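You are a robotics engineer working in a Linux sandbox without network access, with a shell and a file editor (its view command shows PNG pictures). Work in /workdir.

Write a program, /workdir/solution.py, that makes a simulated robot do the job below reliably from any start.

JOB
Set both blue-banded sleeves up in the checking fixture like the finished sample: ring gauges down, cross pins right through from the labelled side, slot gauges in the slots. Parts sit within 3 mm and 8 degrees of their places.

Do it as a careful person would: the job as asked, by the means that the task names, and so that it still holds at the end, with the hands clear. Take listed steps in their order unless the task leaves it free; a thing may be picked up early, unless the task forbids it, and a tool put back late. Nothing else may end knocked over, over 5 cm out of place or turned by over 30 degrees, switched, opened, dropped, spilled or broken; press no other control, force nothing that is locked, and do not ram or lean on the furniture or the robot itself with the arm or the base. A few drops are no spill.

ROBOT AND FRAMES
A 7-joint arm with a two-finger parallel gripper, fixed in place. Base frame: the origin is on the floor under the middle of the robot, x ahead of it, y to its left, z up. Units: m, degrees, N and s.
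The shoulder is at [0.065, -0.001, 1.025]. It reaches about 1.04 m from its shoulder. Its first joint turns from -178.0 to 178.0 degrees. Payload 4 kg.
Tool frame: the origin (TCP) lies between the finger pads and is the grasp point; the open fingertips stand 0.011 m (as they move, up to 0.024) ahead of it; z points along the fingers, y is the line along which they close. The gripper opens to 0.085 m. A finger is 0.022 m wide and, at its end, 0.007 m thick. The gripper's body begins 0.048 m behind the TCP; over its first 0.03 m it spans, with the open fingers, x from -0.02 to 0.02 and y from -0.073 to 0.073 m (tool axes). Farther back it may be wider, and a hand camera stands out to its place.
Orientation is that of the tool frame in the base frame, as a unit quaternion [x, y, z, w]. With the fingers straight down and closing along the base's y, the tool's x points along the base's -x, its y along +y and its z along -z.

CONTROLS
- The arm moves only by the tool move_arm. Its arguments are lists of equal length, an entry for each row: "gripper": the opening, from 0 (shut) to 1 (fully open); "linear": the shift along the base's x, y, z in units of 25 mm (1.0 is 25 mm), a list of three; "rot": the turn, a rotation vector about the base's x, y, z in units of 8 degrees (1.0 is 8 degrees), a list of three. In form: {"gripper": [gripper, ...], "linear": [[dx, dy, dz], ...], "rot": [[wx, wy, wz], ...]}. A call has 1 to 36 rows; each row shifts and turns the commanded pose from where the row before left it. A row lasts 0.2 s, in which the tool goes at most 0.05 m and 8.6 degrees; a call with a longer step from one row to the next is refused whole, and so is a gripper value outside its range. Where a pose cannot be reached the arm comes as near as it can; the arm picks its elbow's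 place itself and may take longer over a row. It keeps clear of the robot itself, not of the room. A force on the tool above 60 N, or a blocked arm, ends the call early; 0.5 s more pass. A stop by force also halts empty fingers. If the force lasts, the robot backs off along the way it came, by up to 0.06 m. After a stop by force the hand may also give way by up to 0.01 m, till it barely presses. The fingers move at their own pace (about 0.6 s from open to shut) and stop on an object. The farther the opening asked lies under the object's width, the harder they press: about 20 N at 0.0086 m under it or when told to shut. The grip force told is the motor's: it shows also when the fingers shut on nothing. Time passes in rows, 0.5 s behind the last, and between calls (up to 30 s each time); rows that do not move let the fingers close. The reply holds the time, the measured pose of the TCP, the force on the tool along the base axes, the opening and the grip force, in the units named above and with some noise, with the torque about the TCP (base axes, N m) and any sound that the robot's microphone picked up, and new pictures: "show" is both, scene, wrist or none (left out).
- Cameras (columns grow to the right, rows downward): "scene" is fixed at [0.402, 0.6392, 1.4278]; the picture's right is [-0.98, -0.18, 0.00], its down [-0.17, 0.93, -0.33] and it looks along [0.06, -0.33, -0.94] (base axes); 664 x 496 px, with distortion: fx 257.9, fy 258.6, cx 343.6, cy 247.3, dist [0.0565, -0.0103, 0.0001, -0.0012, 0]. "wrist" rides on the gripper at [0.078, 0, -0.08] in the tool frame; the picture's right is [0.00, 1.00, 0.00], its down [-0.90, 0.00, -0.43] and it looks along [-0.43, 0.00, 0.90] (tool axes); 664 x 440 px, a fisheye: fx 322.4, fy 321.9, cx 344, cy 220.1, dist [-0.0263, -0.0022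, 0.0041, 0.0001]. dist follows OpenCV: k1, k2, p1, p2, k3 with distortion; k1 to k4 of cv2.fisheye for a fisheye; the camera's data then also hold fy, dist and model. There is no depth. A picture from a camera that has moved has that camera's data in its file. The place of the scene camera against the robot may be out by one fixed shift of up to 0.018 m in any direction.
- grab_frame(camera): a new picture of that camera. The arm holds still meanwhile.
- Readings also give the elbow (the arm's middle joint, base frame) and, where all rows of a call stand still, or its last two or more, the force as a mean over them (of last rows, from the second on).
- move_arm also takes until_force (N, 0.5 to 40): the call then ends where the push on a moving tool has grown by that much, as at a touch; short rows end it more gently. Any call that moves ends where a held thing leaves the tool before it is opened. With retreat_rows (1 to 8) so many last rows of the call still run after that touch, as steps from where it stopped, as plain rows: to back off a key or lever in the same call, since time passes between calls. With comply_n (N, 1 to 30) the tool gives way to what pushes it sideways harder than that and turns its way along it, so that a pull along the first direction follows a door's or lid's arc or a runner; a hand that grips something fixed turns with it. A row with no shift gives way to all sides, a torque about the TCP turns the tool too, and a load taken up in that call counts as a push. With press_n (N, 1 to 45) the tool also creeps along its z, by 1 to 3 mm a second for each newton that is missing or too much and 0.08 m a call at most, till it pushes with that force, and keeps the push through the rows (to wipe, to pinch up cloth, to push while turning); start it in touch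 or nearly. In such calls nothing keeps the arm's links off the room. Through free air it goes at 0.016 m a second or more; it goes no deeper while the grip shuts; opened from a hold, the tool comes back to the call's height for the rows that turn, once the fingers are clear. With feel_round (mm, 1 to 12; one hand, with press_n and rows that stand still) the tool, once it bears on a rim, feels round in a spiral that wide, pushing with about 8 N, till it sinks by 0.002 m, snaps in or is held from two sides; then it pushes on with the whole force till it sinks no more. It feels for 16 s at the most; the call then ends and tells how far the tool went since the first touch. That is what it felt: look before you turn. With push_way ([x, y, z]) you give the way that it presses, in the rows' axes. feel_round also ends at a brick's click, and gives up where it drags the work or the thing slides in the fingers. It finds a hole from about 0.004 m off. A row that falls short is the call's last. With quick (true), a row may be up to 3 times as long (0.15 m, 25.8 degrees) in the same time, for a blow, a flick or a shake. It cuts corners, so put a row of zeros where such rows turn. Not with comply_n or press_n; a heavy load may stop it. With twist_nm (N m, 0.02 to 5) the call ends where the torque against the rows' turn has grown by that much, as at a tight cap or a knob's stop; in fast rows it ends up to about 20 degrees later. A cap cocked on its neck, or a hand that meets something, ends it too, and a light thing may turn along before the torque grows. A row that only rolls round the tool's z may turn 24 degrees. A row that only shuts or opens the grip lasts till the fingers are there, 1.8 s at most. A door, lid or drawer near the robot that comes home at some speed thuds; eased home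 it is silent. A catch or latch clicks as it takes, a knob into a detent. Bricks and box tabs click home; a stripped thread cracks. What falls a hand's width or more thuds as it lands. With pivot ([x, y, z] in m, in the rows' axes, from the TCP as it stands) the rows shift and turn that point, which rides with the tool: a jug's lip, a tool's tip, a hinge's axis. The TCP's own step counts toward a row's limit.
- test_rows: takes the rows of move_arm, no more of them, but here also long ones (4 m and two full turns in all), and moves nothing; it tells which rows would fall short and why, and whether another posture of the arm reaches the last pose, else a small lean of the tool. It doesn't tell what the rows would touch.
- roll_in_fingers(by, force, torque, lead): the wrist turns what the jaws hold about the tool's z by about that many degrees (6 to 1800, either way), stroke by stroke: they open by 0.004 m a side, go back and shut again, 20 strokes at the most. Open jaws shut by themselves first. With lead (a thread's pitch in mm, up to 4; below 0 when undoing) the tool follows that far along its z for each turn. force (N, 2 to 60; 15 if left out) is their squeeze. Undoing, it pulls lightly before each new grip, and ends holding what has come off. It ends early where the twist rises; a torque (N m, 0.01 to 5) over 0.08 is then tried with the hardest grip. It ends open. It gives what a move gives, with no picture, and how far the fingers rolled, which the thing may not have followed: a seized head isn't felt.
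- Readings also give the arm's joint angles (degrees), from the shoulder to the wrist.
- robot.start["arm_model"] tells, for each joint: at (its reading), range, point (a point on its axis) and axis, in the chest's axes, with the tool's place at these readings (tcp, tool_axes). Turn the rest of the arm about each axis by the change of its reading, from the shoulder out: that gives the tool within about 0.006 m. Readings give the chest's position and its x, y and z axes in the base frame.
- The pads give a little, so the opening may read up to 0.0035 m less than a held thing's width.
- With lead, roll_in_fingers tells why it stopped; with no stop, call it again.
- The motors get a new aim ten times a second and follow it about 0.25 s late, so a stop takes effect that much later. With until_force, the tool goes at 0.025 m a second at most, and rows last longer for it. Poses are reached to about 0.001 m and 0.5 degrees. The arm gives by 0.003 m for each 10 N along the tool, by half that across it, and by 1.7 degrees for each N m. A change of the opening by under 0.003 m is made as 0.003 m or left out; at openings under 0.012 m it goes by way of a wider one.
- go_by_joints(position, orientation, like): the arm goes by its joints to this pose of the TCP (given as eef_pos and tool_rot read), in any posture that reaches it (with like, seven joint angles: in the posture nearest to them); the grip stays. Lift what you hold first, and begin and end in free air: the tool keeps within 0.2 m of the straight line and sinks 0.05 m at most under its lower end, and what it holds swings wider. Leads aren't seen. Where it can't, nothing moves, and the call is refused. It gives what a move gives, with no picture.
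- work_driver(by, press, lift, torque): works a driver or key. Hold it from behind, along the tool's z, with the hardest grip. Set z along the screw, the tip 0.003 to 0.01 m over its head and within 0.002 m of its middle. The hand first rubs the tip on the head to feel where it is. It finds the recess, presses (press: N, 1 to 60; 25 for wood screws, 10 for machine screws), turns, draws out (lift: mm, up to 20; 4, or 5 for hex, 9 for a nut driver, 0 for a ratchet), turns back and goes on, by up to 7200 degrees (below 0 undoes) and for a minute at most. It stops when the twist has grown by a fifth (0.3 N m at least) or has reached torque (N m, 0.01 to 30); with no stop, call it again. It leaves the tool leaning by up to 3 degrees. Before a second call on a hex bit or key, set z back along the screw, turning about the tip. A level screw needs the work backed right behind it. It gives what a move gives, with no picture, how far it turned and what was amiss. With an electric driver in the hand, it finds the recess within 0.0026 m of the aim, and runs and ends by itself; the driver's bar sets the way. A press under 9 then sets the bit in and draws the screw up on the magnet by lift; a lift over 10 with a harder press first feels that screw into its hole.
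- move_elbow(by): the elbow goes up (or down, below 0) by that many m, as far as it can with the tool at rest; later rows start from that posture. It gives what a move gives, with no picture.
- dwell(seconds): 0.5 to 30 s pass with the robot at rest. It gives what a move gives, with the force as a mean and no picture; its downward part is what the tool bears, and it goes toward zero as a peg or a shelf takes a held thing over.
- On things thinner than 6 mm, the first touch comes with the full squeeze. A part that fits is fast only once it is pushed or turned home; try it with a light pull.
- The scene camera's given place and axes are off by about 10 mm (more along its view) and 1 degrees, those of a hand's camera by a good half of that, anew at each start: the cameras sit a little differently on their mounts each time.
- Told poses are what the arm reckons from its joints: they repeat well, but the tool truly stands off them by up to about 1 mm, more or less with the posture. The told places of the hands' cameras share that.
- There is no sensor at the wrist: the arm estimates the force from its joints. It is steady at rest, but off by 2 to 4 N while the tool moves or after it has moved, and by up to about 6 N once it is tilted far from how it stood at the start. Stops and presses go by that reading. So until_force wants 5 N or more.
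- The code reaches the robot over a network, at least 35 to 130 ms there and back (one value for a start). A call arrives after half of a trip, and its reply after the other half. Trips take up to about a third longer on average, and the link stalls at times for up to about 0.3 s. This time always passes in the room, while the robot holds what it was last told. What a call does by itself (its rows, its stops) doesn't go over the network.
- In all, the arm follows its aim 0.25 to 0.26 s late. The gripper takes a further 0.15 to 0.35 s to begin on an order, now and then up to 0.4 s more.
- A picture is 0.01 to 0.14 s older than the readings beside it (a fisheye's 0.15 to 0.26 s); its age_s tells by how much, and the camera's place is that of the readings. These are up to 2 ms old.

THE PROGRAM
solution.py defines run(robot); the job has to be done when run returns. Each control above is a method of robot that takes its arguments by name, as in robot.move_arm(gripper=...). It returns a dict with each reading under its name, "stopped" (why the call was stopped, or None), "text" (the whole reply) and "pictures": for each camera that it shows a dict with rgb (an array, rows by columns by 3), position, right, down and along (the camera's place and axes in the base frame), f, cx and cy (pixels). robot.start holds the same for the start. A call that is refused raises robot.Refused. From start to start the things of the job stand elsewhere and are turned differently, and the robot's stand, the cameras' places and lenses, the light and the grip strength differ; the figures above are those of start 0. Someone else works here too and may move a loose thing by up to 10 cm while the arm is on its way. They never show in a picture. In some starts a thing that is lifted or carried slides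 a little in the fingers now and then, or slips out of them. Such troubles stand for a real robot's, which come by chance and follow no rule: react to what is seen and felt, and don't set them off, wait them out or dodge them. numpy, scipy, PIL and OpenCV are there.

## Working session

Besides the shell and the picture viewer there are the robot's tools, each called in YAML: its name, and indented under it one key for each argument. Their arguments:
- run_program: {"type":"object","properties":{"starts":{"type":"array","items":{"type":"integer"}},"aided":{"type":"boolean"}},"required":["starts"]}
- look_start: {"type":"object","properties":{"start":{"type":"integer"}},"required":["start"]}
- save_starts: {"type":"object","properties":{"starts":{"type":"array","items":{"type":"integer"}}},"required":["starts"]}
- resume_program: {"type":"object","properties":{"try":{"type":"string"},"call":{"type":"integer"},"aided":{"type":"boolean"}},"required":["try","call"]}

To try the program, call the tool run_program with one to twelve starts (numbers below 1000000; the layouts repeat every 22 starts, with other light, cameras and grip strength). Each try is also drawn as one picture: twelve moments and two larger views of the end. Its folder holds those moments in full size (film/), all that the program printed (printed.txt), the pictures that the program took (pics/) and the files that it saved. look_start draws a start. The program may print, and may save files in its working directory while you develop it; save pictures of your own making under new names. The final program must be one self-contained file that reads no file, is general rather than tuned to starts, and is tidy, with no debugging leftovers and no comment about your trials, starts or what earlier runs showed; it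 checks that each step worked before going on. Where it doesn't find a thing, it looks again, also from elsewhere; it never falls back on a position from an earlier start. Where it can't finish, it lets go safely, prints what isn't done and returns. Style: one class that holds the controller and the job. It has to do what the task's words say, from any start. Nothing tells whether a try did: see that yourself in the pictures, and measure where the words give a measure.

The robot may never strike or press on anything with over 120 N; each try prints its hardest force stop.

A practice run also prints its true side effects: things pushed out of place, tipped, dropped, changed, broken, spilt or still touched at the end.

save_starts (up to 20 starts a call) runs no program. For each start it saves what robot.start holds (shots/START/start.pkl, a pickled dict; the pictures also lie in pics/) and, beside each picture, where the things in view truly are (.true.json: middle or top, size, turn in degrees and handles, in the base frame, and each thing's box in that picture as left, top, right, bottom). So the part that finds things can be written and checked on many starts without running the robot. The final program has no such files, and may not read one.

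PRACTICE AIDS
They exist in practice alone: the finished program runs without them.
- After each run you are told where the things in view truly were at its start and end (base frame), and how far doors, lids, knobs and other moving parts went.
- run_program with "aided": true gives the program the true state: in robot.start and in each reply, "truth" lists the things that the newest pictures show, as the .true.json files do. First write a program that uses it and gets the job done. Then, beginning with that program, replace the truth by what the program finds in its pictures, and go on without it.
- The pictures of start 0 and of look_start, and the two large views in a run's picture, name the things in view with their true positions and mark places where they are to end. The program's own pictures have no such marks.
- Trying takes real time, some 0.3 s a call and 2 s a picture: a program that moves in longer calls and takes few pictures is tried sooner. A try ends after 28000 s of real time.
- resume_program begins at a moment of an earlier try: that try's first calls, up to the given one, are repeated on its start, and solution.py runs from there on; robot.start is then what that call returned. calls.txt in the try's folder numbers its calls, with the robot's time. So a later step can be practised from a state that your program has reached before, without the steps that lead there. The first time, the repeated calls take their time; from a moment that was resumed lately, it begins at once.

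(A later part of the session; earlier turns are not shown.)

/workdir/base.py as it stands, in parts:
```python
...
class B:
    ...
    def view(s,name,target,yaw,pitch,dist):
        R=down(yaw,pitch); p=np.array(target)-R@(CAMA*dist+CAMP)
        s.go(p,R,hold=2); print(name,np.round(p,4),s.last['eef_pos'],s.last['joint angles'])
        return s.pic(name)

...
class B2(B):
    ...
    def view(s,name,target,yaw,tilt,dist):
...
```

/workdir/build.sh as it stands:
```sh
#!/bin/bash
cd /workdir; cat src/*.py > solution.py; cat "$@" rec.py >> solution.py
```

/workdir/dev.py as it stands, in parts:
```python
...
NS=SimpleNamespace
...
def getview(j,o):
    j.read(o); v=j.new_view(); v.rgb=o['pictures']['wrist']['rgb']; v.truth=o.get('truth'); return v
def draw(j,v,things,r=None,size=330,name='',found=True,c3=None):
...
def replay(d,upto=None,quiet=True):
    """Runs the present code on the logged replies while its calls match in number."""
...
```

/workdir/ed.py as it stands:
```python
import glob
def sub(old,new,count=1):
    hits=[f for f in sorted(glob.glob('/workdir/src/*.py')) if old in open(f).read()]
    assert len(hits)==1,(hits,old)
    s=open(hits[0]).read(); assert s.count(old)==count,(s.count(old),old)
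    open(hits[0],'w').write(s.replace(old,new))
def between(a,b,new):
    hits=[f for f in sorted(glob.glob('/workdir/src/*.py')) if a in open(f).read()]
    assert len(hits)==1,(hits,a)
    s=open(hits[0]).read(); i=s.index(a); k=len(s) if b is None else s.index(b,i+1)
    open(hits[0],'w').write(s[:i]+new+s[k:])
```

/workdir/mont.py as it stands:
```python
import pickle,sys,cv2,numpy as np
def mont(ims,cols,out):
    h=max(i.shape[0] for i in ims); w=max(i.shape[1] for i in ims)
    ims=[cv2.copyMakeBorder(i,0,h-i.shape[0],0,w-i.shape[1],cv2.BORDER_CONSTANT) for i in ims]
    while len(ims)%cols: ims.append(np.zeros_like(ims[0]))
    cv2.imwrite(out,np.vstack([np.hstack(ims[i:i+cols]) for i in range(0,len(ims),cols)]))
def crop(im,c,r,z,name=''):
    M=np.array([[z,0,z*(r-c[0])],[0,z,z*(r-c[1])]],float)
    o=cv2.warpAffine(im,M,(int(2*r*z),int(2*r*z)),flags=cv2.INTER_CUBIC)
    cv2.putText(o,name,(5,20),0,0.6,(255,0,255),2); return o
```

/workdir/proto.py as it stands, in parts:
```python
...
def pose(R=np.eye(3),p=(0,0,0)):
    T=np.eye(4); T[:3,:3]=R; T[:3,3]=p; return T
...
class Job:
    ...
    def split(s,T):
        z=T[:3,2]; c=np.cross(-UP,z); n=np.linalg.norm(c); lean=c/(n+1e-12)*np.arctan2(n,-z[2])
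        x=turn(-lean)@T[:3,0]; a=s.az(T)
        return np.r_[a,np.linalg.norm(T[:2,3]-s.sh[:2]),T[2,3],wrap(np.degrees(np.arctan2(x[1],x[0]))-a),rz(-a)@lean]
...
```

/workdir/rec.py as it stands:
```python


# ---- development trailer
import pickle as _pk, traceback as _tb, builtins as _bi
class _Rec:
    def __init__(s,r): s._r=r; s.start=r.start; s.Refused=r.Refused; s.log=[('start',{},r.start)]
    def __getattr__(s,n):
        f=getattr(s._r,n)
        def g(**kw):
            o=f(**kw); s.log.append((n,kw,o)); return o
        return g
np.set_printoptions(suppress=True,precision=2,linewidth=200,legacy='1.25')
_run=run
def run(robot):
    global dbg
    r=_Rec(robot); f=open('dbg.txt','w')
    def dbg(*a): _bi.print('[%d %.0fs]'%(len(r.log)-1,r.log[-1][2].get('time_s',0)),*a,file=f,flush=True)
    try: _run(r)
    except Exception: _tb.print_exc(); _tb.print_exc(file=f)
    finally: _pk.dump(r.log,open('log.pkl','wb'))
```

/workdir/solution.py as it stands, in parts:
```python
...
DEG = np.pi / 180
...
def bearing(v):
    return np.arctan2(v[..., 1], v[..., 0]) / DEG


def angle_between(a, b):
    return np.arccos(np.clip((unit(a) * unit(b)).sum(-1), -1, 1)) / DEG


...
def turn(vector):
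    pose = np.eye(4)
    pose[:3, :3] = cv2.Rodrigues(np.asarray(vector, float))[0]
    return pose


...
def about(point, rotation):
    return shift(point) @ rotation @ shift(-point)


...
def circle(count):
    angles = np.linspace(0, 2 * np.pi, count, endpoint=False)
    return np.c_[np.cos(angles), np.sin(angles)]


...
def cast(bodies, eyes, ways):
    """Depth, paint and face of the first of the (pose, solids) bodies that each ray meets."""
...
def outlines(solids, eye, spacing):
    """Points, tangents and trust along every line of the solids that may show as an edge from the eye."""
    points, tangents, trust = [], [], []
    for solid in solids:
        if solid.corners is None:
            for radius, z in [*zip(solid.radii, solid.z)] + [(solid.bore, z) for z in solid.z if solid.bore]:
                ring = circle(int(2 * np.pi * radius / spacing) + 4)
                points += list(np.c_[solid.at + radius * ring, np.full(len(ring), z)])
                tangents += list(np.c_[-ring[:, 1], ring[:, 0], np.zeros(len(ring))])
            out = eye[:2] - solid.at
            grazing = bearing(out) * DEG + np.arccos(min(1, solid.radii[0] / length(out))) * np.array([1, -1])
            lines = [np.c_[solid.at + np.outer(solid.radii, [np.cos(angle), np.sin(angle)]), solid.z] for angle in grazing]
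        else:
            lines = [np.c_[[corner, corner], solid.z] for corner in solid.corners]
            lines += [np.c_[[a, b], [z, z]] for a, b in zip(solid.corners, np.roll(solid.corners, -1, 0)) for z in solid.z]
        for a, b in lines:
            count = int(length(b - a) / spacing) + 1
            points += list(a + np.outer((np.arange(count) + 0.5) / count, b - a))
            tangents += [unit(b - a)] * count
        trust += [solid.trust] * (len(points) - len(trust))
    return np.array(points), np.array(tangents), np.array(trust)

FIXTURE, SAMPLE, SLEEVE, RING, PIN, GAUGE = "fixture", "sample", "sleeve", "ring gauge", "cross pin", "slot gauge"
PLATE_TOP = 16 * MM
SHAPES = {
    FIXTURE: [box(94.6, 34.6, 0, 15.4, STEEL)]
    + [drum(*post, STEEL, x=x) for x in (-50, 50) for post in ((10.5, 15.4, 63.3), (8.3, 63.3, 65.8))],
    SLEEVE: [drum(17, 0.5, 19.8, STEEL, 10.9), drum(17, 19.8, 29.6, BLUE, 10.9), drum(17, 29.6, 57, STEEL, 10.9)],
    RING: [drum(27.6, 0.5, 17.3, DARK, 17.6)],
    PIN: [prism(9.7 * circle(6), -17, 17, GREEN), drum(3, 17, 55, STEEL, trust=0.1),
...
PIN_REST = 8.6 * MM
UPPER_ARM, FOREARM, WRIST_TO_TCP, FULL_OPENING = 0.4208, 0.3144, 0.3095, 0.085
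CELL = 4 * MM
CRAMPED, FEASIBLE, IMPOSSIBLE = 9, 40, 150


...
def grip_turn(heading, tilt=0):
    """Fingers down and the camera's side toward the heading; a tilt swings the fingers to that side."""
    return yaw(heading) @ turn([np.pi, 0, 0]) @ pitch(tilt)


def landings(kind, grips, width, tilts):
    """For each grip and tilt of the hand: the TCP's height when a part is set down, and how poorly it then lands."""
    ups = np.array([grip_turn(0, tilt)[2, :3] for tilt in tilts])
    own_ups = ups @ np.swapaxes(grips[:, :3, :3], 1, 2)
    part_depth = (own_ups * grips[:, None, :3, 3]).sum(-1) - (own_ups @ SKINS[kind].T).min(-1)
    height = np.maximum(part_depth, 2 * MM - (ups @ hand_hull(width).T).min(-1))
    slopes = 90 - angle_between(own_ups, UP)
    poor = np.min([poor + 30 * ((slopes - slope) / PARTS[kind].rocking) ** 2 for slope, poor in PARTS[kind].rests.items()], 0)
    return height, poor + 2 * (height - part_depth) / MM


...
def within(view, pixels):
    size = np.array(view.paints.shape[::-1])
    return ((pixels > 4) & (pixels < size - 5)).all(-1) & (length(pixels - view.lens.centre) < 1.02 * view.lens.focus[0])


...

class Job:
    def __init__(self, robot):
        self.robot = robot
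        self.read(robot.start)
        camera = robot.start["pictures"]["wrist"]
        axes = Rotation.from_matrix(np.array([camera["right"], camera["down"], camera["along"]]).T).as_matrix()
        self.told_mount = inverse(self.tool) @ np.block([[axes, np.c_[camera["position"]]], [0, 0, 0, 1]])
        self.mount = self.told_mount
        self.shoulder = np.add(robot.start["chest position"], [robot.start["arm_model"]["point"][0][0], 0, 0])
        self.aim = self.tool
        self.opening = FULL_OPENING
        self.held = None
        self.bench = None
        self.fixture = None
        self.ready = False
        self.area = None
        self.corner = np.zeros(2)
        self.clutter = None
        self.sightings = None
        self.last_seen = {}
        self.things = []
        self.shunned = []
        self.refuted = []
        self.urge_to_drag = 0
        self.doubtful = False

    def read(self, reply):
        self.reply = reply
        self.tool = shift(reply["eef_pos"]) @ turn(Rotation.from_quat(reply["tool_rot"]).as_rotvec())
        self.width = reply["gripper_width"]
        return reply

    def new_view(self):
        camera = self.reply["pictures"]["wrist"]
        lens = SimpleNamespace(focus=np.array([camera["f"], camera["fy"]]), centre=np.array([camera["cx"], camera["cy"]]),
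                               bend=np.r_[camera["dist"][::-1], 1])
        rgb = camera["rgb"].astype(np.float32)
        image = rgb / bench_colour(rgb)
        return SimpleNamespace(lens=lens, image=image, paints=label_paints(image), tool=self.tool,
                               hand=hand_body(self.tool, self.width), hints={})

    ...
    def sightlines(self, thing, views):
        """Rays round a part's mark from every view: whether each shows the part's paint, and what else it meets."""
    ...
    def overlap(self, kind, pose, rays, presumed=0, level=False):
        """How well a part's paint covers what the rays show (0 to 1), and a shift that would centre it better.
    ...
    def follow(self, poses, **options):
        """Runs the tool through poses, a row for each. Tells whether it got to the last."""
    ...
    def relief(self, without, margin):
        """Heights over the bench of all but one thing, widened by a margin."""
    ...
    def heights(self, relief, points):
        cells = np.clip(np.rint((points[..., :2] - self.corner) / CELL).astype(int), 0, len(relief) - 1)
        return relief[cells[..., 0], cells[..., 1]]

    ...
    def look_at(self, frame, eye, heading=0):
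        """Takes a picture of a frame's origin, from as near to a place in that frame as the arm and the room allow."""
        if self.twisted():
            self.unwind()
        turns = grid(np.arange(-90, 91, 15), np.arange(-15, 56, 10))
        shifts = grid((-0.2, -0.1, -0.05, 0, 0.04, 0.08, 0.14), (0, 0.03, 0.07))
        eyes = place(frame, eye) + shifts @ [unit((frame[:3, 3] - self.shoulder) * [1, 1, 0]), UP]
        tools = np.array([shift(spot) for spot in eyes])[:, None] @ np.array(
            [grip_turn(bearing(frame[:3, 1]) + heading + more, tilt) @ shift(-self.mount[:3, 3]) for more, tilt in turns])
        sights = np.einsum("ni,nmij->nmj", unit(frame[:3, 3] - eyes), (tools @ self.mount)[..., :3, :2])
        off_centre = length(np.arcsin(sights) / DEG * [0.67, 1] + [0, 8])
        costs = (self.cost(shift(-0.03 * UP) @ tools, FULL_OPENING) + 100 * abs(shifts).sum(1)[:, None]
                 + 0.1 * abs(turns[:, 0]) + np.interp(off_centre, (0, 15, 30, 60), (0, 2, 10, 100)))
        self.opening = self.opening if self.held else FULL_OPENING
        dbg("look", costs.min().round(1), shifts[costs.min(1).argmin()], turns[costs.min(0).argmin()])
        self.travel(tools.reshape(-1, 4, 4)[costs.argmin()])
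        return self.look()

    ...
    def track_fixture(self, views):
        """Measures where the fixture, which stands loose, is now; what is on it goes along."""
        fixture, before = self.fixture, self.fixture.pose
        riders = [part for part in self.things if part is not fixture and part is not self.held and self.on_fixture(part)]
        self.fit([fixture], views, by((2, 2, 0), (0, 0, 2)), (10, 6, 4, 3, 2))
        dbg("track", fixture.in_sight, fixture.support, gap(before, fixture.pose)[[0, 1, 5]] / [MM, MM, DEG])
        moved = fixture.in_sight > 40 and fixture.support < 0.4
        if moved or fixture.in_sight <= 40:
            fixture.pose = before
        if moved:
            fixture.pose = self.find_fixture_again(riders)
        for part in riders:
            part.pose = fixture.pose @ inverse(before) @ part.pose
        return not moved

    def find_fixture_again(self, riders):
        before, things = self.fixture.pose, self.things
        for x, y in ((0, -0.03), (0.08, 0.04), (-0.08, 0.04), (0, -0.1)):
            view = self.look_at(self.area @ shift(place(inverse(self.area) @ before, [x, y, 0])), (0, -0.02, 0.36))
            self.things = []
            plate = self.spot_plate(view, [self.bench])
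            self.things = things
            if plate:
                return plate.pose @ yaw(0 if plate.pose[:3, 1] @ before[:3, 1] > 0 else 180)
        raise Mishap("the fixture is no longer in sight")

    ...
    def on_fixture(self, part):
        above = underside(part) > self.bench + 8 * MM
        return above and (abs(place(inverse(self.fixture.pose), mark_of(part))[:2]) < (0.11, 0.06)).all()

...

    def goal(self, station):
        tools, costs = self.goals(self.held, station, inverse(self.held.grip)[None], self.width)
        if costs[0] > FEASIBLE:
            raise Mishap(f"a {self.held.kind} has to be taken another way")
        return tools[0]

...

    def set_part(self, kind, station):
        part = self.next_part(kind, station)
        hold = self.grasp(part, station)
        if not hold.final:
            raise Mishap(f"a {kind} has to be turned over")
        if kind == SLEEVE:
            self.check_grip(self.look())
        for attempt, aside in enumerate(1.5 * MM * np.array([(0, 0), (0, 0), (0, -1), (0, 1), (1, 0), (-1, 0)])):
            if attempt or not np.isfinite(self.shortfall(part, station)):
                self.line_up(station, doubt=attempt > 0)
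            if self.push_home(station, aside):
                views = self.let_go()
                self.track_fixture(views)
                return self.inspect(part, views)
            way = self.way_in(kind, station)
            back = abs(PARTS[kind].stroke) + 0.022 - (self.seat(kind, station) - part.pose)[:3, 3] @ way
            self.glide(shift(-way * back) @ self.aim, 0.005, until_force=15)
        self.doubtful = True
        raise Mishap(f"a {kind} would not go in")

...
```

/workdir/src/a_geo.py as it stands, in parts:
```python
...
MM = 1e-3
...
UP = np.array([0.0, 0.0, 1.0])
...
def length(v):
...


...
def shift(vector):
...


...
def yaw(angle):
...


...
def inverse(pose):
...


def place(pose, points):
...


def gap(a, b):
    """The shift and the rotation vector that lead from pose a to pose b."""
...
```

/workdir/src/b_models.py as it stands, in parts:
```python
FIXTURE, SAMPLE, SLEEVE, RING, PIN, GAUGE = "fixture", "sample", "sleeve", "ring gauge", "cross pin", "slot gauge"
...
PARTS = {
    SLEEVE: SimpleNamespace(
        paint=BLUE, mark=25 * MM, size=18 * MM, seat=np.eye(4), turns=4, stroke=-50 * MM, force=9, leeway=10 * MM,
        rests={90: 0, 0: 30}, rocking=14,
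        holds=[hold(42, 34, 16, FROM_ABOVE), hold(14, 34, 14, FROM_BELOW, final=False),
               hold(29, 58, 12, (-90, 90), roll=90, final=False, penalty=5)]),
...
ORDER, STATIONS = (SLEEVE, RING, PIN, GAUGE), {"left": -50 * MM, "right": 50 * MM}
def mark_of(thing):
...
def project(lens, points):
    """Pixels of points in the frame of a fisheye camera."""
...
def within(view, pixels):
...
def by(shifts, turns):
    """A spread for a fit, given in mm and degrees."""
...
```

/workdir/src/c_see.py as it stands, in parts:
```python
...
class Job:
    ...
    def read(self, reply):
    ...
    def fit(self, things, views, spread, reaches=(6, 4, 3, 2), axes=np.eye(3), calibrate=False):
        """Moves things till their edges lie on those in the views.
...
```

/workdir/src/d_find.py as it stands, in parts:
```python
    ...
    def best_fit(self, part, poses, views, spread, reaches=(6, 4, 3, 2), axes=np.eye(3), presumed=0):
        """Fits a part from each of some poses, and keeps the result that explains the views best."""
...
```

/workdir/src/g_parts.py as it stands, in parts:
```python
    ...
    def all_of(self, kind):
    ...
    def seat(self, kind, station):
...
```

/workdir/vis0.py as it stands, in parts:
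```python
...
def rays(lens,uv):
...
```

View /workdir/runs/021_start29/film.png

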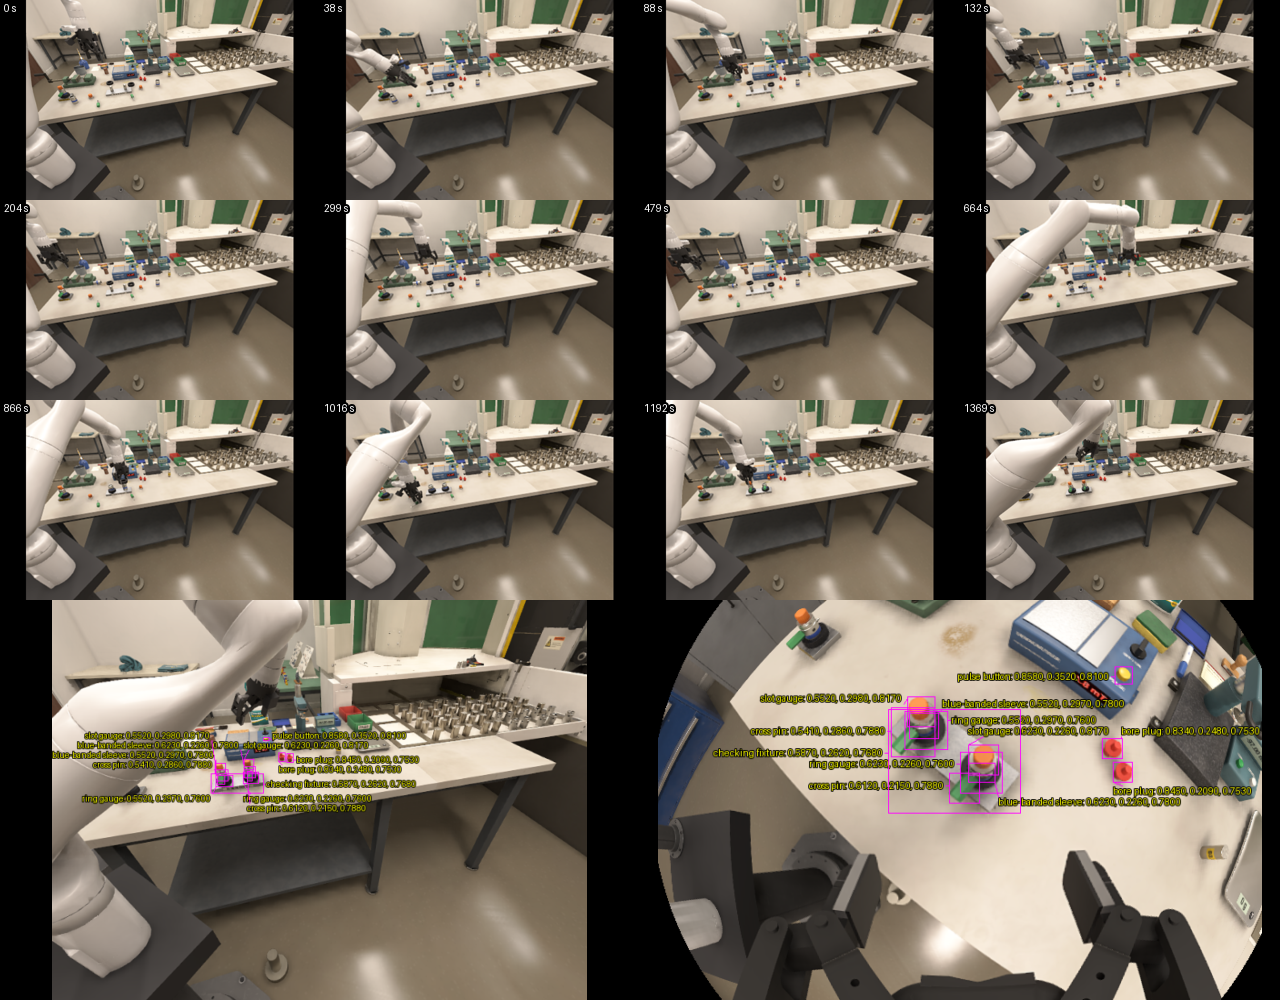

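```bash
cd /workdir && cat > t_sample.py <<'EOF'
from dev import *
import glob
for d in ('019_start14','019_start17','019_start18','019_start19','021_start29','021_start26'):
    j,L=replay(d,22)
    s=j.all_of(SAMPLE)[0]
    pics=[i for i in range(8,len(L)) if L[i][2].get('pictures')]
    V=[]
    for i in pics:
        j.read(L[i][2]); cam=j.tool@j.mount; c=mark_of(s)
        px=project(j.all[0].lens,place(inverse(cam),c))
        if length(c-cam[:3,3])<0.33 and within(j.all[0],px) and length(px-j.all[0].lens.centre)<230 and px[1]<300: V.append(getview(j,L[i][2]))
    V=V[:8]
    j.things=[s]; j.fit([s],V,on_the_level)
    p=NS(kind=PIN,pose=None)
    base=shift(s.pose[:3,3]+16*MM*UP)@shift(-j.fixture.pose[:3,3])@j.fixture.pose
    j.best_fit(p,[base@shift([0,y*MM,0])@PARTS[PIN].seat@yaw(a) for y in (-3,0,3) for a in (0,30)],V,by(3,3))
    print(d,len(V),'sample',(s.pose[:3,3]*1000).round(1),round(s.support,2),'pin rel',(place(inverse(base),p.pose[:3,3])*1000).round(1),round(p.support,2),round(p.likeness,2))
mont([draw(j,v,[p],size=330) for v in V[:4]],4,'v/a.png')
EOF
python t_sample.py 2>&1 | grep -v Trouble; grep -h "inspect cross" runs/019*/dbg.txt | sed 's/  */ /g' | cut -c1-110 | head -20
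```

```text
019_start14 2 sample [303.5 431.4 735.6] 0.62 pin rel [  0.1 -35.9  36.4] 0.74 0.84
019_start17 1 sample [338.8 538.6 734. ] 0.63 pin rel [  0.7 -35.7  37.4] 0.77 0.76
019_start18 2 sample [339.4 537.5 735. ] 0.64 pin rel [  0.1 -35.8  37.5] 0.81 0.82
019_start19 2 sample [374.7 500.8 734.8] 0.6 pin rel [  0.9 -36.1  37.6] 0.67 0.76
021_start29 8 sample [339.6 537.9 734.4] 0.67 pin rel [ -0.  -35.9  36.7] 0.78 0.85
021_start26 8 sample [374.8 502.7 735.1] 0.59 pin rel [ -0.  -35.7  36.9] 0.72 0.87
[120 280s] inspect cross pin [0.72 0.9 ] [('left', array([ 0.23, -0.43, -0.45, -0.68, -0.03, 0.08]))]
[139 317s] inspect cross pin [0.7 0.88] [('right', array([-0.4 , -0.41, 0.49, -0.74, -0.31, -0.18]))]
[210 419s] inspect cross pin [0.69 0.91] [('left', array([ 0.67, -0.73, -0.85, -0.54, -0.17, 0.08]))]
[210 419s] inspect cross pin [0.67 0.93] [('right', array([ 0.72, -1.26, 0.72, -0.68, -0.33, -0.18]))]
[110 242s] inspect cross pin [0.71 0.91] [('left', array([-0.11, -0.33, -0.05, -0.79, -0.29, -0.03]))]
[127 278s] inspect cross pin [0.68 0.92] [('right', array([-0.32, -0.3 , 0.51, -0.15, 0.53, 0.1 ]))]
[208 391s] inspect cross pin [0.7 0.9] [('left', array([-1.03, -1.19, 0.4 , -0.86, 0.34, -0.04]))]
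[208 391s] inspect cross pin [0.66 0.91] [('right', array([ 0.35, -0.91, 0.33, -0.26, 0.26, 0.1 ]))]
[113 267s] inspect cross pin [0.75 0.93] [('left', array([-0.11, -0.54, -0.83, -0.37, 0.48, 0.04]))]
[130 300s] inspect cross pin [0.75 0.95] [('right', array([-0.11, -0.95, -0.35, -1. , -0.18, -0.22]))]
[202 404s] inspect cross pin [0.65 0.9 ] [('left', array([ 1.02, -0.57, -1.14, -0.2 , -0.21, 0.04]))]
[202 404s] inspect cross pin [0.55 0.89] [('right', array([-0.88, -1.02, 0.23, -1.12, 0.09, -0.22]))]
[121 279s] inspect cross pin [0.59 0.85] [('left', array([-0.29, -0.31, -0.25, -0.46, 0.32, 0.03]))]
[181 430s] inspect cross pin [0.65 0.89] [('right', array([ 0. , -0.85, 0.16, -0.3 , -0.45, -0.1 ]))]
[260 566s] inspect cross pin [0.66 0.9 ] [('left', array([-1.09, -0.51, -1.14, -0.55, 0.46, 0.03]))]
[260 566s] inspect cross pin [0.71 0.91] [('right', array([-0.31, -0.72, -0.31, -0.31, -0.27, -0.1 ]))]
```

```bash
cd /workdir && cat > final.sh <<'EOF'
#!/bin/bash
cd /workdir; cat src/*.py | grep -v -E '^\s*dbg\(' | sed 's/, pixels=pixels, found=found)/)/' > solution.py
EOF
chmod +x final.sh && ./final.sh && cat > lint.py <<'EOF'
import ast,re,collections
s=open('solution.py').read(); t=ast.parse(s)
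for i,l in enumerate(s.split('\n'),1):
    if len(l)>120: print(i,len(l),l.strip()[:150])
loads=collections.Counter(n.id for n in ast.walk(t) if isinstance(n,ast.Name) and isinstance(n.ctx,ast.Load))
attrs=collections.Counter(n.attr for n in ast.walk(t) if isinstance(n,ast.Attribute) and isinstance(n.ctx,ast.Load))
for n in ast.walk(t):
    if isinstance(n,ast.FunctionDef):
        if not loads[n.name] and not attrs[n.name]: print('unused def',n.name)
        st={m.id for m in ast.walk(n) if isinstance(m,ast.Name) and isinstance(m.ctx,ast.Store)}|{a.arg for a in n.args.args}
        ld={m.id for m in ast.walk(n) if isinstance(m,ast.Name) and isinstance(m.ctx,ast.Load)}
        if st-ld-{'_','self'}: print('unused local',n.name,st-ld-{'_','self'})
        if not ast.get_docstring(n) and len(n.body)>4: print('no doc',n.name)
    if isinstance(n,ast.Attribute) and isinstance(n.ctx,ast.Store) and not attrs[n.attr]: print('unused attr',n.attr)
    if isinstance(n,ast.Call) and getattr(n.func,'id','')=='SimpleNamespace':
        for k in n.keywords:
            if not attrs[k.arg]: print('unused field',k.arg)
for n in t.body:
    if isinstance(n,ast.Assign):
        for m in ast.walk(n.targets[0]):
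            if isinstance(m,ast.Name) and not loads[m.id]: print('unused global',m.id)
print(len(s.split('\n')),'lines', 'dbg' in s)
EOF
python lint.py
```

```text
182 123 lines = [np.c_[solid.at + np.outer(solid.radii, [np.cos(angle), np.sin(angle)]), solid.z] for angle in grazing]
185 123 lines += [np.c_[[a, b], [z, z]] for a, b in zip(solid.corners, np.roll(solid.corners, -1, 0)) for z in solid.z]
320 126 poor = np.min([poor + 30 * ((slopes - slope) / PARTS[kind].rocking) ** 2 for slope, poor in PARTS[kind].rests.items()], 0)
343 121 return ((pixels > 4) & (pixels < size - 5)).all(-1) & (length(pixels - view.lens.centre) < 1.02 * view.lens.focus[0])
443 127 return SimpleNamespace(points=points, planes=planes * view.lens.focus[0], weights=weights * trust * np.where(cued, 1, 0.6),
489 122 lens = SimpleNamespace(focus=np.array([camera["f"], camera["fy"]]), centre=np.array([camera["cx"], camera["cy"]]),
524 123 slopes = np.c_[-planes @ view.tool[:3, :3], np.cross(planes, sights) @ view.tool[:3, :3], planes[:, 2],
555 129 rays.append(np.c_[np.tile(np.r_[number, eye], (len(ways), 1)), ways, free, shown, excused][within(view, pixels)])
583 129 likeness = self.overlap(part.kind, part.pose, self.sightlines(part, views), presumed)[0] if part.kind in PARTS else 0
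719 130 count = int(max(length(across) / (0.025 if self.held else 0.035), (abs(swivel) + length(last_lean - lean) / DEG) / 7)) + 1
814 122 heights = np.maximum(1 - cast([(thing.pose, SHAPES[thing.kind])], above, np.tile(-UP, (len(cells), 1)))[0], 0)
853 122 [grip_turn(bearing(frame[:3, 1]) + heading + more, tilt) @ shift(-self.mount[:3, 3]) for more, tilt in turns])
874 123 inner, outer = (np.rint(np.array(size) / depth / step).astype(int) for size in ((0.07, 0.19), (0.1, 0.22)))
878 125 best = scores.max(), shift(camera[:3, 3] + depth * ways[scores.argmax()] - PLATE_TOP * UP) @ yaw(heading)
945 122 self.fit([thing for thing in self.things if thing.kind != SAMPLE], views, on_the_level, (4, 3, 2), calibrate=True)
951 122 riders = [part for part in self.things if part is not fixture and part is not self.held and self.on_fixture(part)]
1199 121 """Measures how the part sits in the fingers now: mostly it stays or slides down, in doubt it may have tipped."""
1202 121 poses = [shift(-drop * MM * UP) @ about(centre, turn(self.tool[:3, 1] * tip * DEG)) @ self.tool @ part.first_grip
1227 123 crowding = sum(self.heights(self.relief(part, margin), spots) > 0.005 for margin in (0.01, 0.03, 0.05, 0.07, 0.09))
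1296 123 self.follow([shift(-way * stop) @ goal for stop in [*stops[stops > end], end]], until_force=PARTS[part.kind].force)
unused def __init__
no doc __init__
no doc new_view
unused local find_fixture_again {'riders'}
no doc set_part
1386 lines False
```

```bash
cd /workdir && python - <<'EOF'
from ed import *
sub('''            lines = [np.c_[solid.at + np.outer(solid.radii, [np.cos(angle), np.sin(angle)]), solid.z] for angle in grazing]
''','''            lines = [np.c_[solid.at + np.outer(solid.radii, [np.cos(angle), np.sin(angle)]), solid.z]
                     for angle in grazing]
''')
sub('''            lines += [np.c_[[a, b], [z, z]] for a, b in zip(solid.corners, np.roll(solid.corners, -1, 0)) for z in solid.z]
''','''            lines += [np.c_[[a, b], [z, z]] for a, b in zip(solid.corners, np.roll(solid.corners, -1, 0))
                      for z in solid.z]
''')
sub('''    slopes = 90 - angle_between(own_ups, UP)
    poor = np.min([poor + 30 * ((slopes - slope) / PARTS[kind].rocking) ** 2 for slope, poor in PARTS[kind].rests.items()], 0)
''','''    part, slopes = PARTS[kind], 90 - angle_between(own_ups, UP)
    poor = np.min([poor + 30 * ((slopes - slope) / part.rocking) ** 2 for slope, poor in part.rests.items()], 0)
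''')
sub('''    size = np.array(view.paints.shape[::-1])
    return ((pixels > 4) & (pixels < size - 5)).all(-1) & (length(pixels - view.lens.centre) < 1.02 * view.lens.focus[0])
''','''    """Whether pixels lie in the picture and in the fisheye's circle."""
    inside = ((pixels > 4) & (pixels < np.array(view.paints.shape[::-1]) - 5)).all(-1)
    return inside & (length(pixels - view.lens.centre) < 1.02 * view.lens.focus[0])
''')
sub('''    return SimpleNamespace(points=points, planes=planes * view.lens.focus[0], weights=weights * trust * np.where(cued, 1, 0.6),
                           support''','''    return SimpleNamespace(points=points, planes=planes * view.lens.focus[0],
                           weights=weights * trust * np.where(cued, 1, 0.6),
                           support''')
sub('''        camera = self.reply["pictures"]["wrist"]
        lens = SimpleNamespace(focus=np.array([camera["f"], camera["fy"]]), centre=np.array([camera["cx"], camera["cy"]]),
                               bend=np.r_[camera["dist"][::-1], 1])
''','''        """The newest wrist picture, with its colours taken relative to the bench's."""
        camera = self.reply["pictures"]["wrist"]
        lens = SimpleNamespace(focus=np.array([camera["f"], camera["fy"]]),
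                               centre=np.array([camera["cx"], camera["cy"]]), bend=np.r_[camera["dist"][::-1], 1])
''')
sub('''                    slopes = np.c_[-planes @ view.tool[:3, :3], np.cross(planes, sights) @ view.tool[:3, :3], planes[:, 2],
                                   np.c_[planes, np.cross(points - thing.pose[:3, 3], planes)] @ frame]
''','''                    slopes = np.c_[-planes @ view.tool[:3, :3], np.cross(planes, sights) @ view.tool[:3, :3],
                                   planes[:, 2], np.c_[planes, np.cross(points - thing.pose[:3, 3], planes)] @ frame]
''')
sub('''                rays.append(np.c_[np.tile(np.r_[number, eye], (len(ways), 1)), ways, free, shown, excused][within(view, pixels)])
''','''                source = np.tile(np.r_[number, eye], (len(ways), 1))
                rays.append(np.c_[source, ways, free, shown, excused][within(view, pixels)])
''')
sub('''            likeness = self.overlap(part.kind, part.pose, self.sightlines(part, views), presumed)[0] if part.kind in PARTS else 0
''','''            likeness = 0
            if part.kind != FIXTURE:
                likeness = self.overlap(part.kind, part.pose, self.sightlines(part, views), presumed)[0]
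''')
sub('''        count = int(max(length(across) / (0.025 if self.held else 0.035), (abs(swivel) + length(last_lean - lean) / DEG) / 7)) + 1
''','''        turning = abs(swivel) + length(last_lean - lean) / DEG
        count = int(max(length(across) / (0.025 if self.held else 0.035), turning / 7)) + 1
''')
sub('''            heights = np.maximum(1 - cast([(thing.pose, SHAPES[thing.kind])], above, np.tile(-UP, (len(cells), 1)))[0], 0)
            for layer in [explained] * (thing is not self.held) + [known] * (thing is not without):
                np.maximum.at(layer, tuple(cells.T), heights)
''','''            depths = cast([(thing.pose, SHAPES[thing.kind])], above, np.tile(-UP, (len(cells), 1)))[0]
            for layer in [explained] * (thing is not self.held) + [known] * (thing is not without):
                np.maximum.at(layer, tuple(cells.T), np.maximum(1 - depths, 0))
''')
sub('''        tools = np.array([shift(spot) for spot in eyes])[:, None] @ np.array(
            [grip_turn(bearing(frame[:3, 1]) + heading + more, tilt) @ shift(-self.mount[:3, 3]) for more, tilt in turns])
''','''        hands = np.array([grip_turn(bearing(frame[:3, 1]) + heading + more, tilt) for more, tilt in turns])
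        tools = np.array([shift(spot) for spot in eyes])[:, None] @ hands @ shift(-self.mount[:3, 3])
''')
sub('''                inner, outer = (np.rint(np.array(size) / depth / step).astype(int) for size in ((0.07, 0.19), (0.1, 0.22)))
''','''                inner, outer = np.rint(np.array([(0.07, 0.19), (0.1, 0.22)]) / depth / step).astype(int)
''')
sub('''                    best = scores.max(), shift(camera[:3, 3] + depth * ways[scores.argmax()] - PLATE_TOP * UP) @ yaw(heading)
''','''                    top = camera[:3, 3] + depth * ways[scores.argmax()]
                    best = scores.max(), shift(top - PLATE_TOP * UP) @ yaw(heading)
''')
sub('''        self.fit([thing for thing in self.things if thing.kind != SAMPLE], views, on_the_level, (4, 3, 2), calibrate=True)
''','''        well_modelled = [thing for thing in self.things if thing.kind != SAMPLE]
        self.fit(well_modelled, views, on_the_level, (4, 3, 2), calibrate=True)
''')
sub('''        riders = [part for part in self.things if part is not fixture and part is not self.held and self.on_fixture(part)]
''','''        riders = [part for part in self.things
                  if part is not fixture and part is not self.held and self.on_fixture(part)]
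''')
sub('self.find_fixture_again(riders)','self.find_fixture_again()')
sub('''    def find_fixture_again(self, riders):
''','''    def find_fixture_again(self):
        """The fixture's pose after it was moved, from views round where it stood."""
''')
sub('''"""Measures how the part sits in the fingers now: mostly it stays or slides down, in doubt it may have tipped."""''',
    '''"""Measures how the part sits in the fingers now: it may have slid down, or, in doubt, have tipped."""''')
sub('''        poses = [shift(-drop * MM * UP) @ about(centre, turn(self.tool[:3, 1] * tip * DEG)) @ self.tool @ part.first_grip
                 for drop''','''        first = self.tool @ part.first_grip
        poses = [shift(-drop * MM * UP) @ about(centre, turn(self.tool[:3, 1] * tip * DEG)) @ first
                 for drop''')
sub('''        crowding = sum(self.heights(self.relief(part, margin), spots) > 0.005 for margin in (0.01, 0.03, 0.05, 0.07, 0.09))
''','''        crowding = sum(self.heights(self.relief(part, margin * MM), spots) > 5 * MM for margin in (10, 30, 50, 70, 90))
''')
sub('''        self.follow([shift(-way * stop) @ goal for stop in [*stops[stops > end], end]], until_force=PARTS[part.kind].force)
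''','''        stops = [*stops[stops > end], end]
        self.follow([shift(-way * stop) @ goal for stop in stops], until_force=PARTS[part.kind].force)
''')
sub('''    def set_part(self, kind, station):
''','''    def set_part(self, kind, station):
        """Takes a part of a kind, seats it at a station and checks it there."""
''')
sub('''    def goal(self, station):
''','''    def goal(self, station):
        """The tool's pose that seats the held part."""
''')
sub('''class Job:
    def __init__(self, robot):
''','''class Job:
    """Sees the bench through the wrist camera, moves the arm and does the job."""

    def __init__(self, robot):
''')
between('''        self.aim = self.tool
        self.opening = FULL_OPENING''','''    def read(self, reply):''','''        self.aim = self.tool            # the commanded pose, from which the next row counts
        self.opening = FULL_OPENING
        self.held = None
        self.bench = None               # the height of the bench's top
        self.fixture = None
        self.ready = False
        self.area = None                # where the fixture first stood, with y pointing away from the robot
        self.corner = np.zeros(2)       # the origin of the two maps below
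        self.clutter = None             # how high anything may stand on each cell of the bench
        self.sightings = None           # how often each cell was seen bare
        self.things = []
        self.last_seen = {}             # where to look first for a lost part of a kind
        self.refuted = []               # points where a part was believed to be, and was not
        self.shunned = []               # poses of the tool that did not serve
        self.urge_to_drag = 0           # grows with every grip that fails, and shrinks with every drag
        self.doubtful = False           # whether the fixture has to be looked over

''')
sub('''    def new_view(self):''','''    # -------------------------------------------------------------------------------------- seeing

    def new_view(self):''')
sub('''    return np.array(points), np.array(tangents), np.array(trust)
''','''    return np.array(points), np.array(tangents), np.array(trust)


# ------------------------------------------------------------------------------ the parts and the hand
''')
sub('''UPPER_ARM, FOREARM,''','''UPPER_ARM, FOREARM,''')
sub('''CRAMPED, FEASIBLE, IMPOSSIBLE = 9, 40, 150
''','''# Limits for the cost of a pose of the tool.
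CRAMPED, FEASIBLE, IMPOSSIBLE = 9, 40, 150
''')
EOF
./final.sh; python lint.py; sed -n 186,204p solution.py; sed -n 405,418p solution.py
```

```text
unused def __init__
no doc __init__
1411 lines False
            lines += [np.c_[[a, b], [z, z]] for a, b in zip(solid.corners, np.roll(solid.corners, -1, 0))
                      for z in solid.z]
        for a, b in lines:
            count = int(length(b - a) / spacing) + 1
            points += list(a + np.outer((np.arange(count) + 0.5) / count, b - a))
            tangents += [unit(b - a)] * count
        trust += [solid.trust] * (len(points) - len(trust))
    return np.array(points), np.array(tangents), np.array(trust)


# ------------------------------------------------------------------------------ the parts and the hand

FIXTURE, SAMPLE, SLEEVE, RING, PIN, GAUGE = "fixture", "sample", "sleeve", "ring gauge", "cross pin", "slot gauge"
PLATE_TOP = 16 * MM
SHAPES = {
    FIXTURE: [box(94.6, 34.6, 0, 15.4, STEEL)]
    + [drum(*post, STEEL, x=x) for x in (-50, 50) for post in ((10.5, 15.4, 63.3), (8.3, 63.3, 65.8))],
    SLEEVE: [drum(17, 0.5, 19.8, STEEL, 10.9), drum(17, 19.8, 29.6, BLUE, 10.9), drum(17, 29.6, 57, STEEL, 10.9)],
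    RING: [drum(27.6, 0.5, 17.3, DARK, 17.6)],

# How the picture's colour changes on passing onto a paint.
CUES = np.zeros((8, 3))
CUES[[DARK, ORANGE, GREEN, BLUE]] = [(-0.33, -0.33, -0.33), (0.7, 0, -0.7), (-0.6, 1, -0.4), (-0.6, -0.3, 0.9)]


def visible_edges(pose, solids, others, eye, spacing):
    """Points of a body that show as edges, with the direction across each edge, its colour step and trust."""
    points, tangents, trust = outlines(solids, place(inverse(pose), eye), spacing)
    sights = place(pose, points) - eye
    far = length(sights)
    across = np.cross(tangents @ pose[:3, :3].T, unit(sights))
    shows = length(across) > 0.15
    across = unit(across)
```

```bash
cd /workdir && cat > x_forget.py <<'EOF'


class Forgetter(Job):
    """Development only: forgets where the fixture is."""
    def line_up(self, station, doubt):
        key = (self.held.kind, station)
        if key in self.when:
            self.when.remove(key)
            move = shift(np.r_[circle(24)[self.rng.integers(24)] * self.rng.uniform(0.015, 0.1), 0]) @ about(self.fixture.pose[:3, 3], yaw(self.rng.uniform(-20, 20)))
            dbg("FORGET", key, gap(self.fixture.pose, move @ self.fixture.pose) / ([MM] * 3 + [DEG] * 3))
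            for thing in [t for t in self.things if t is self.fixture or (t is not self.held and self.on_fixture(t))]:
                thing.pose = move @ thing.pose
        return super().line_up(station, doubt)


def run(robot):
    job = Forgetter(robot)
    job.rng = np.random.default_rng(int(robot.start["pictures"]["wrist"]["f"] * 1000) + 5)
    job.when = [(kind, list(STATIONS)[job.rng.integers(2)]) for kind in ORDER]
    job.run()
EOF
./build.sh x_forget.py
```

```text
(no output)
```

run_program:
  starts: [2,7,9]

```text
start 2: the program ran to its end; ended at 643 s after 302 calls; force stops 0; side effects: none; picture: runs/022_start2/film.png
truly, at the start (base frame, m): ring gauge middle [0.616, 0.464, 0.744], turned -17.0 degrees; blue-banded sleeve middle [0.515, 0.639, 0.764], turned 15.0 degrees; cross pin middle [0.379, 0.543, 0.743], turned 113.0 degrees; slot gauge middle [0.367, 0.662, 0.75], turned -50.0 degrees; ring gauge middle [0.569, 0.263, 0.744], turned -50.0 degrees; blue-banded sleeve middle [0.529, 0.053, 0.764], turned 64.0 degrees; cross pin middle [0.326, 0.369, 0.743], turned 161.0 degrees; slot gauge middle [0.427, 0.093, 0.75], turned -45.0 degrees; checking fixture middle [0.45, 0.37, 0.768], turned -90.0 degrees
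truly, at the end (base frame, m): ring gauge middle [0.45, 0.42, 0.76], turned -63.0 degrees; blue-banded sleeve middle [0.45, 0.42, 0.78], turned -90.0 degrees; cross pin middle [0.435, 0.319, 0.788], turned -88.0 degrees; slot gauge middle [0.45, 0.42, 0.817], turned -91.0 degrees; ring gauge middle [0.451, 0.32, 0.76], turned -84.0 degrees; blue-banded sleeve middle [0.451, 0.32, 0.78], turned 91.0 degrees; cross pin middle [0.435, 0.42, 0.788], turned -89.0 degrees; slot gauge middle [0.451, 0.319, 0.817], turned 1.0 degrees; checking fixture middle [0.45, 0.37, 0.768], turned -90.0 degrees; bore plug middle [0.595, 0.15, 0.753], turned 180.0 degrees; bore plug middle [0.615, 0.185, 0.753], turned 180.0 degrees; pulse button middle [0.705, 0.242, 0.81], slid to -0.0 (shut 0.0, open 0.004)
truly, parts that move: pulse button slides from 0 (shut) to 4 (open) mm: -0 at the start, -0 to -0 on the way, -0 at the end; demagnetiser power switch turns from 0 (shut) to 60 (open) degrees: 0 at the start, 0 to 0 on the way, 0 at the end; comparator head slides from 0 (shut) to 42 (open) mm: 0.3 at the start, 0.3 to 0.3 on the way, 0.3 at the end; vice jaw slides from 0 (shut) to 36 (open) mm: 0 at the start, 0 to 0 on the way, 0 at the end; vice crank turns from 0 (shut) to 3240 (open) degrees: 0 at the start, 0 to 0 on the way, 0 at the end; comparator power button slides from 0 (shut) to 4 (open) mm: -0 at the start, -0 to -0 on the way, -0 at the end; comparator zero button slides from 0 (shut) to 4 (open) mm: -0 at the start, -0 to -0 on the way, -0 at the end
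Trouble: a sleeve slipped out of the fingers.
Trouble: a sleeve has to be taken another way.
Trouble: a sleeve could not be reached with the fingers.
Trouble: a sleeve had to be drawn clear.
Both sleeves are set up.

start 7: the program ran to its end; ended at 468 s after 227 calls; force stops 0; side effects: none; picture: runs/022_start7/film.png
truly, at the start (base frame, m): ring gauge middle [0.643, 0.441, 0.744], turned -12.0 degrees; blue-banded sleeve middle [0.338, 0.418, 0.764], turned -153.0 degrees; cross pin middle [0.407, 0.271, 0.743], turned -32.0 degrees; slot gauge middle [0.429, 0.384, 0.75], turned -178.0 degrees; ring gauge middle [0.715, 0.257, 0.744], turned 133.0 degrees; blue-banded sleeve middle [0.819, 0.047, 0.764], turned -107.0 degrees; cross pin middle [0.577, 0.108, 0.743], turned 147.0 degrees; slot gauge middle [0.711, 0.145, 0.75], turned -167.0 degrees; glued sample middle [0.333, 0.531, 0.784], turned -45.0 degrees
truly, at the end (base frame, m): ring gauge middle [0.622, 0.226, 0.76], turned 167.0 degrees; blue-banded sleeve middle [0.552, 0.297, 0.78], turned -136.0 degrees; cross pin middle [0.54, 0.287, 0.788], turned -47.0 degrees; slot gauge middle [0.552, 0.297, 0.817], turned 133.0 degrees; ring gauge middle [0.552, 0.298, 0.76], turned 133.0 degrees; blue-banded sleeve middle [0.622, 0.226, 0.78], turned -46.0 degrees; cross pin middle [0.611, 0.215, 0.788], turned -45.0 degrees; slot gauge middle [0.622, 0.226, 0.817], turned -137.0 degrees; checking fixture middle [0.587, 0.262, 0.768], turned -45.0 degrees; bore plug middle [0.845, 0.209, 0.753], turned -135.0 degrees; bore plug middle [0.834, 0.247, 0.753], turned -135.0 degrees; pulse button middle [0.858, 0.351, 0.81], slid to -0.0 (shut 0.0, open 0.004)
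truly, parts that move: vice jaw slides from 0 (shut) to 36 (open) mm: 0 at the start, 0 to 0 on the way, 0 at the end; vice crank turns from 0 (shut) to 3240 (open) degrees: 0 at the start, 0 to 0 on the way, 0 at the end; pulse button slides from 0 (shut) to 4 (open) mm: -0 at the start, -0 to -0 on the way, -0 at the end; demagnetiser power switch turns from 0 (shut) to 60 (open) degrees: 0 at the start, 0 to 0 on the way, 0 at the end; comparator head slides from 0 (shut) to 42 (open) mm: 0.3 at the start, 0.3 to 0.3 on the way, 0.3 at the end; parts scale tare button slides from 0 (shut) to 2 (open) mm: -0 at the start, -0 to -0 on the way, -0 at the end; comparator power button slides from 0 (shut) to 4 (open) mm: -0 at the start, -0 to -0 on the way, -0 at the end
Both sleeves are set up.

start 9: the program ran to its end; ended at 435 s after 211 calls; force stops 0; side effects: none; picture: runs/022_start9/film.png
truly, at the start (base frame, m): ring gauge middle [0.529, 0.421, 0.744], turned 166.0 degrees; blue-banded sleeve middle [0.344, 0.326, 0.764], turned 73.0 degrees; cross pin middle [0.406, 0.273, 0.743], turned 115.0 degrees; slot gauge middle [0.442, 0.386, 0.75], turned -170.0 degrees; ring gauge middle [0.763, 0.266, 0.744], turned -130.0 degrees; blue-banded sleeve middle [0.777, 0.036, 0.764], turned 141.0 degrees; cross pin middle [0.673, 0.066, 0.743], turned -95.0 degrees; slot gauge middle [0.726, 0.0, 0.75], turned -127.0 degrees; checking fixture middle [0.622, 0.226, 0.768], turned -45.0 degrees
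truly, at the end (base frame, m): ring gauge middle [0.587, 0.262, 0.76], turned 166.0 degrees; blue-banded sleeve middle [0.587, 0.262, 0.78], turned 45.0 degrees; cross pin middle [0.577, 0.251, 0.788], turned -45.0 degrees; slot gauge middle [0.587, 0.262, 0.817], turned 134.0 degrees; ring gauge middle [0.658, 0.191, 0.76], turned -26.0 degrees; blue-banded sleeve middle [0.657, 0.191, 0.78], turned 136.0 degrees; cross pin middle [0.646, 0.179, 0.788], turned -43.0 degrees; slot gauge middle [0.657, 0.191, 0.817], turned -44.0 degrees; checking fixture middle [0.622, 0.226, 0.768], turned -45.0 degrees; bore plug middle [0.88, 0.173, 0.753], turned -135.0 degrees; bore plug middle [0.87, 0.212, 0.753], turned -135.0 degrees; pulse button middle [0.893, 0.316, 0.81], slid to -0.0 (shut 0.0, open 0.004)
truly, parts that move: pulse button slides from 0 (shut) to 4 (open) mm: -0 at the start, -0 to -0 on the way, -0 at the end; vice jaw slides from 0 (shut) to 36 (open) mm: 0 at the start, 0 to 0 on the way, 0 at the end; demagnetiser power switch turns from 0 (shut) to 60 (open) degrees: 0 at the start, 0 to 0 on the way, 0 at the end; vice crank turns from 0 (shut) to 3240 (open) degrees: 0 at the start, 0 to 0 on the way, 0 at the end; comparator head slides from 0 (shut) to 42 (open) mm: 0.3 at the start, 0.3 to 0.3 on the way, 0.3 at the end; comparator power button slides from 0 (shut) to 4 (open) mm: -0 at the start, -0 to -0 on the way, -0 at the end
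Both sleeves are set up.
```

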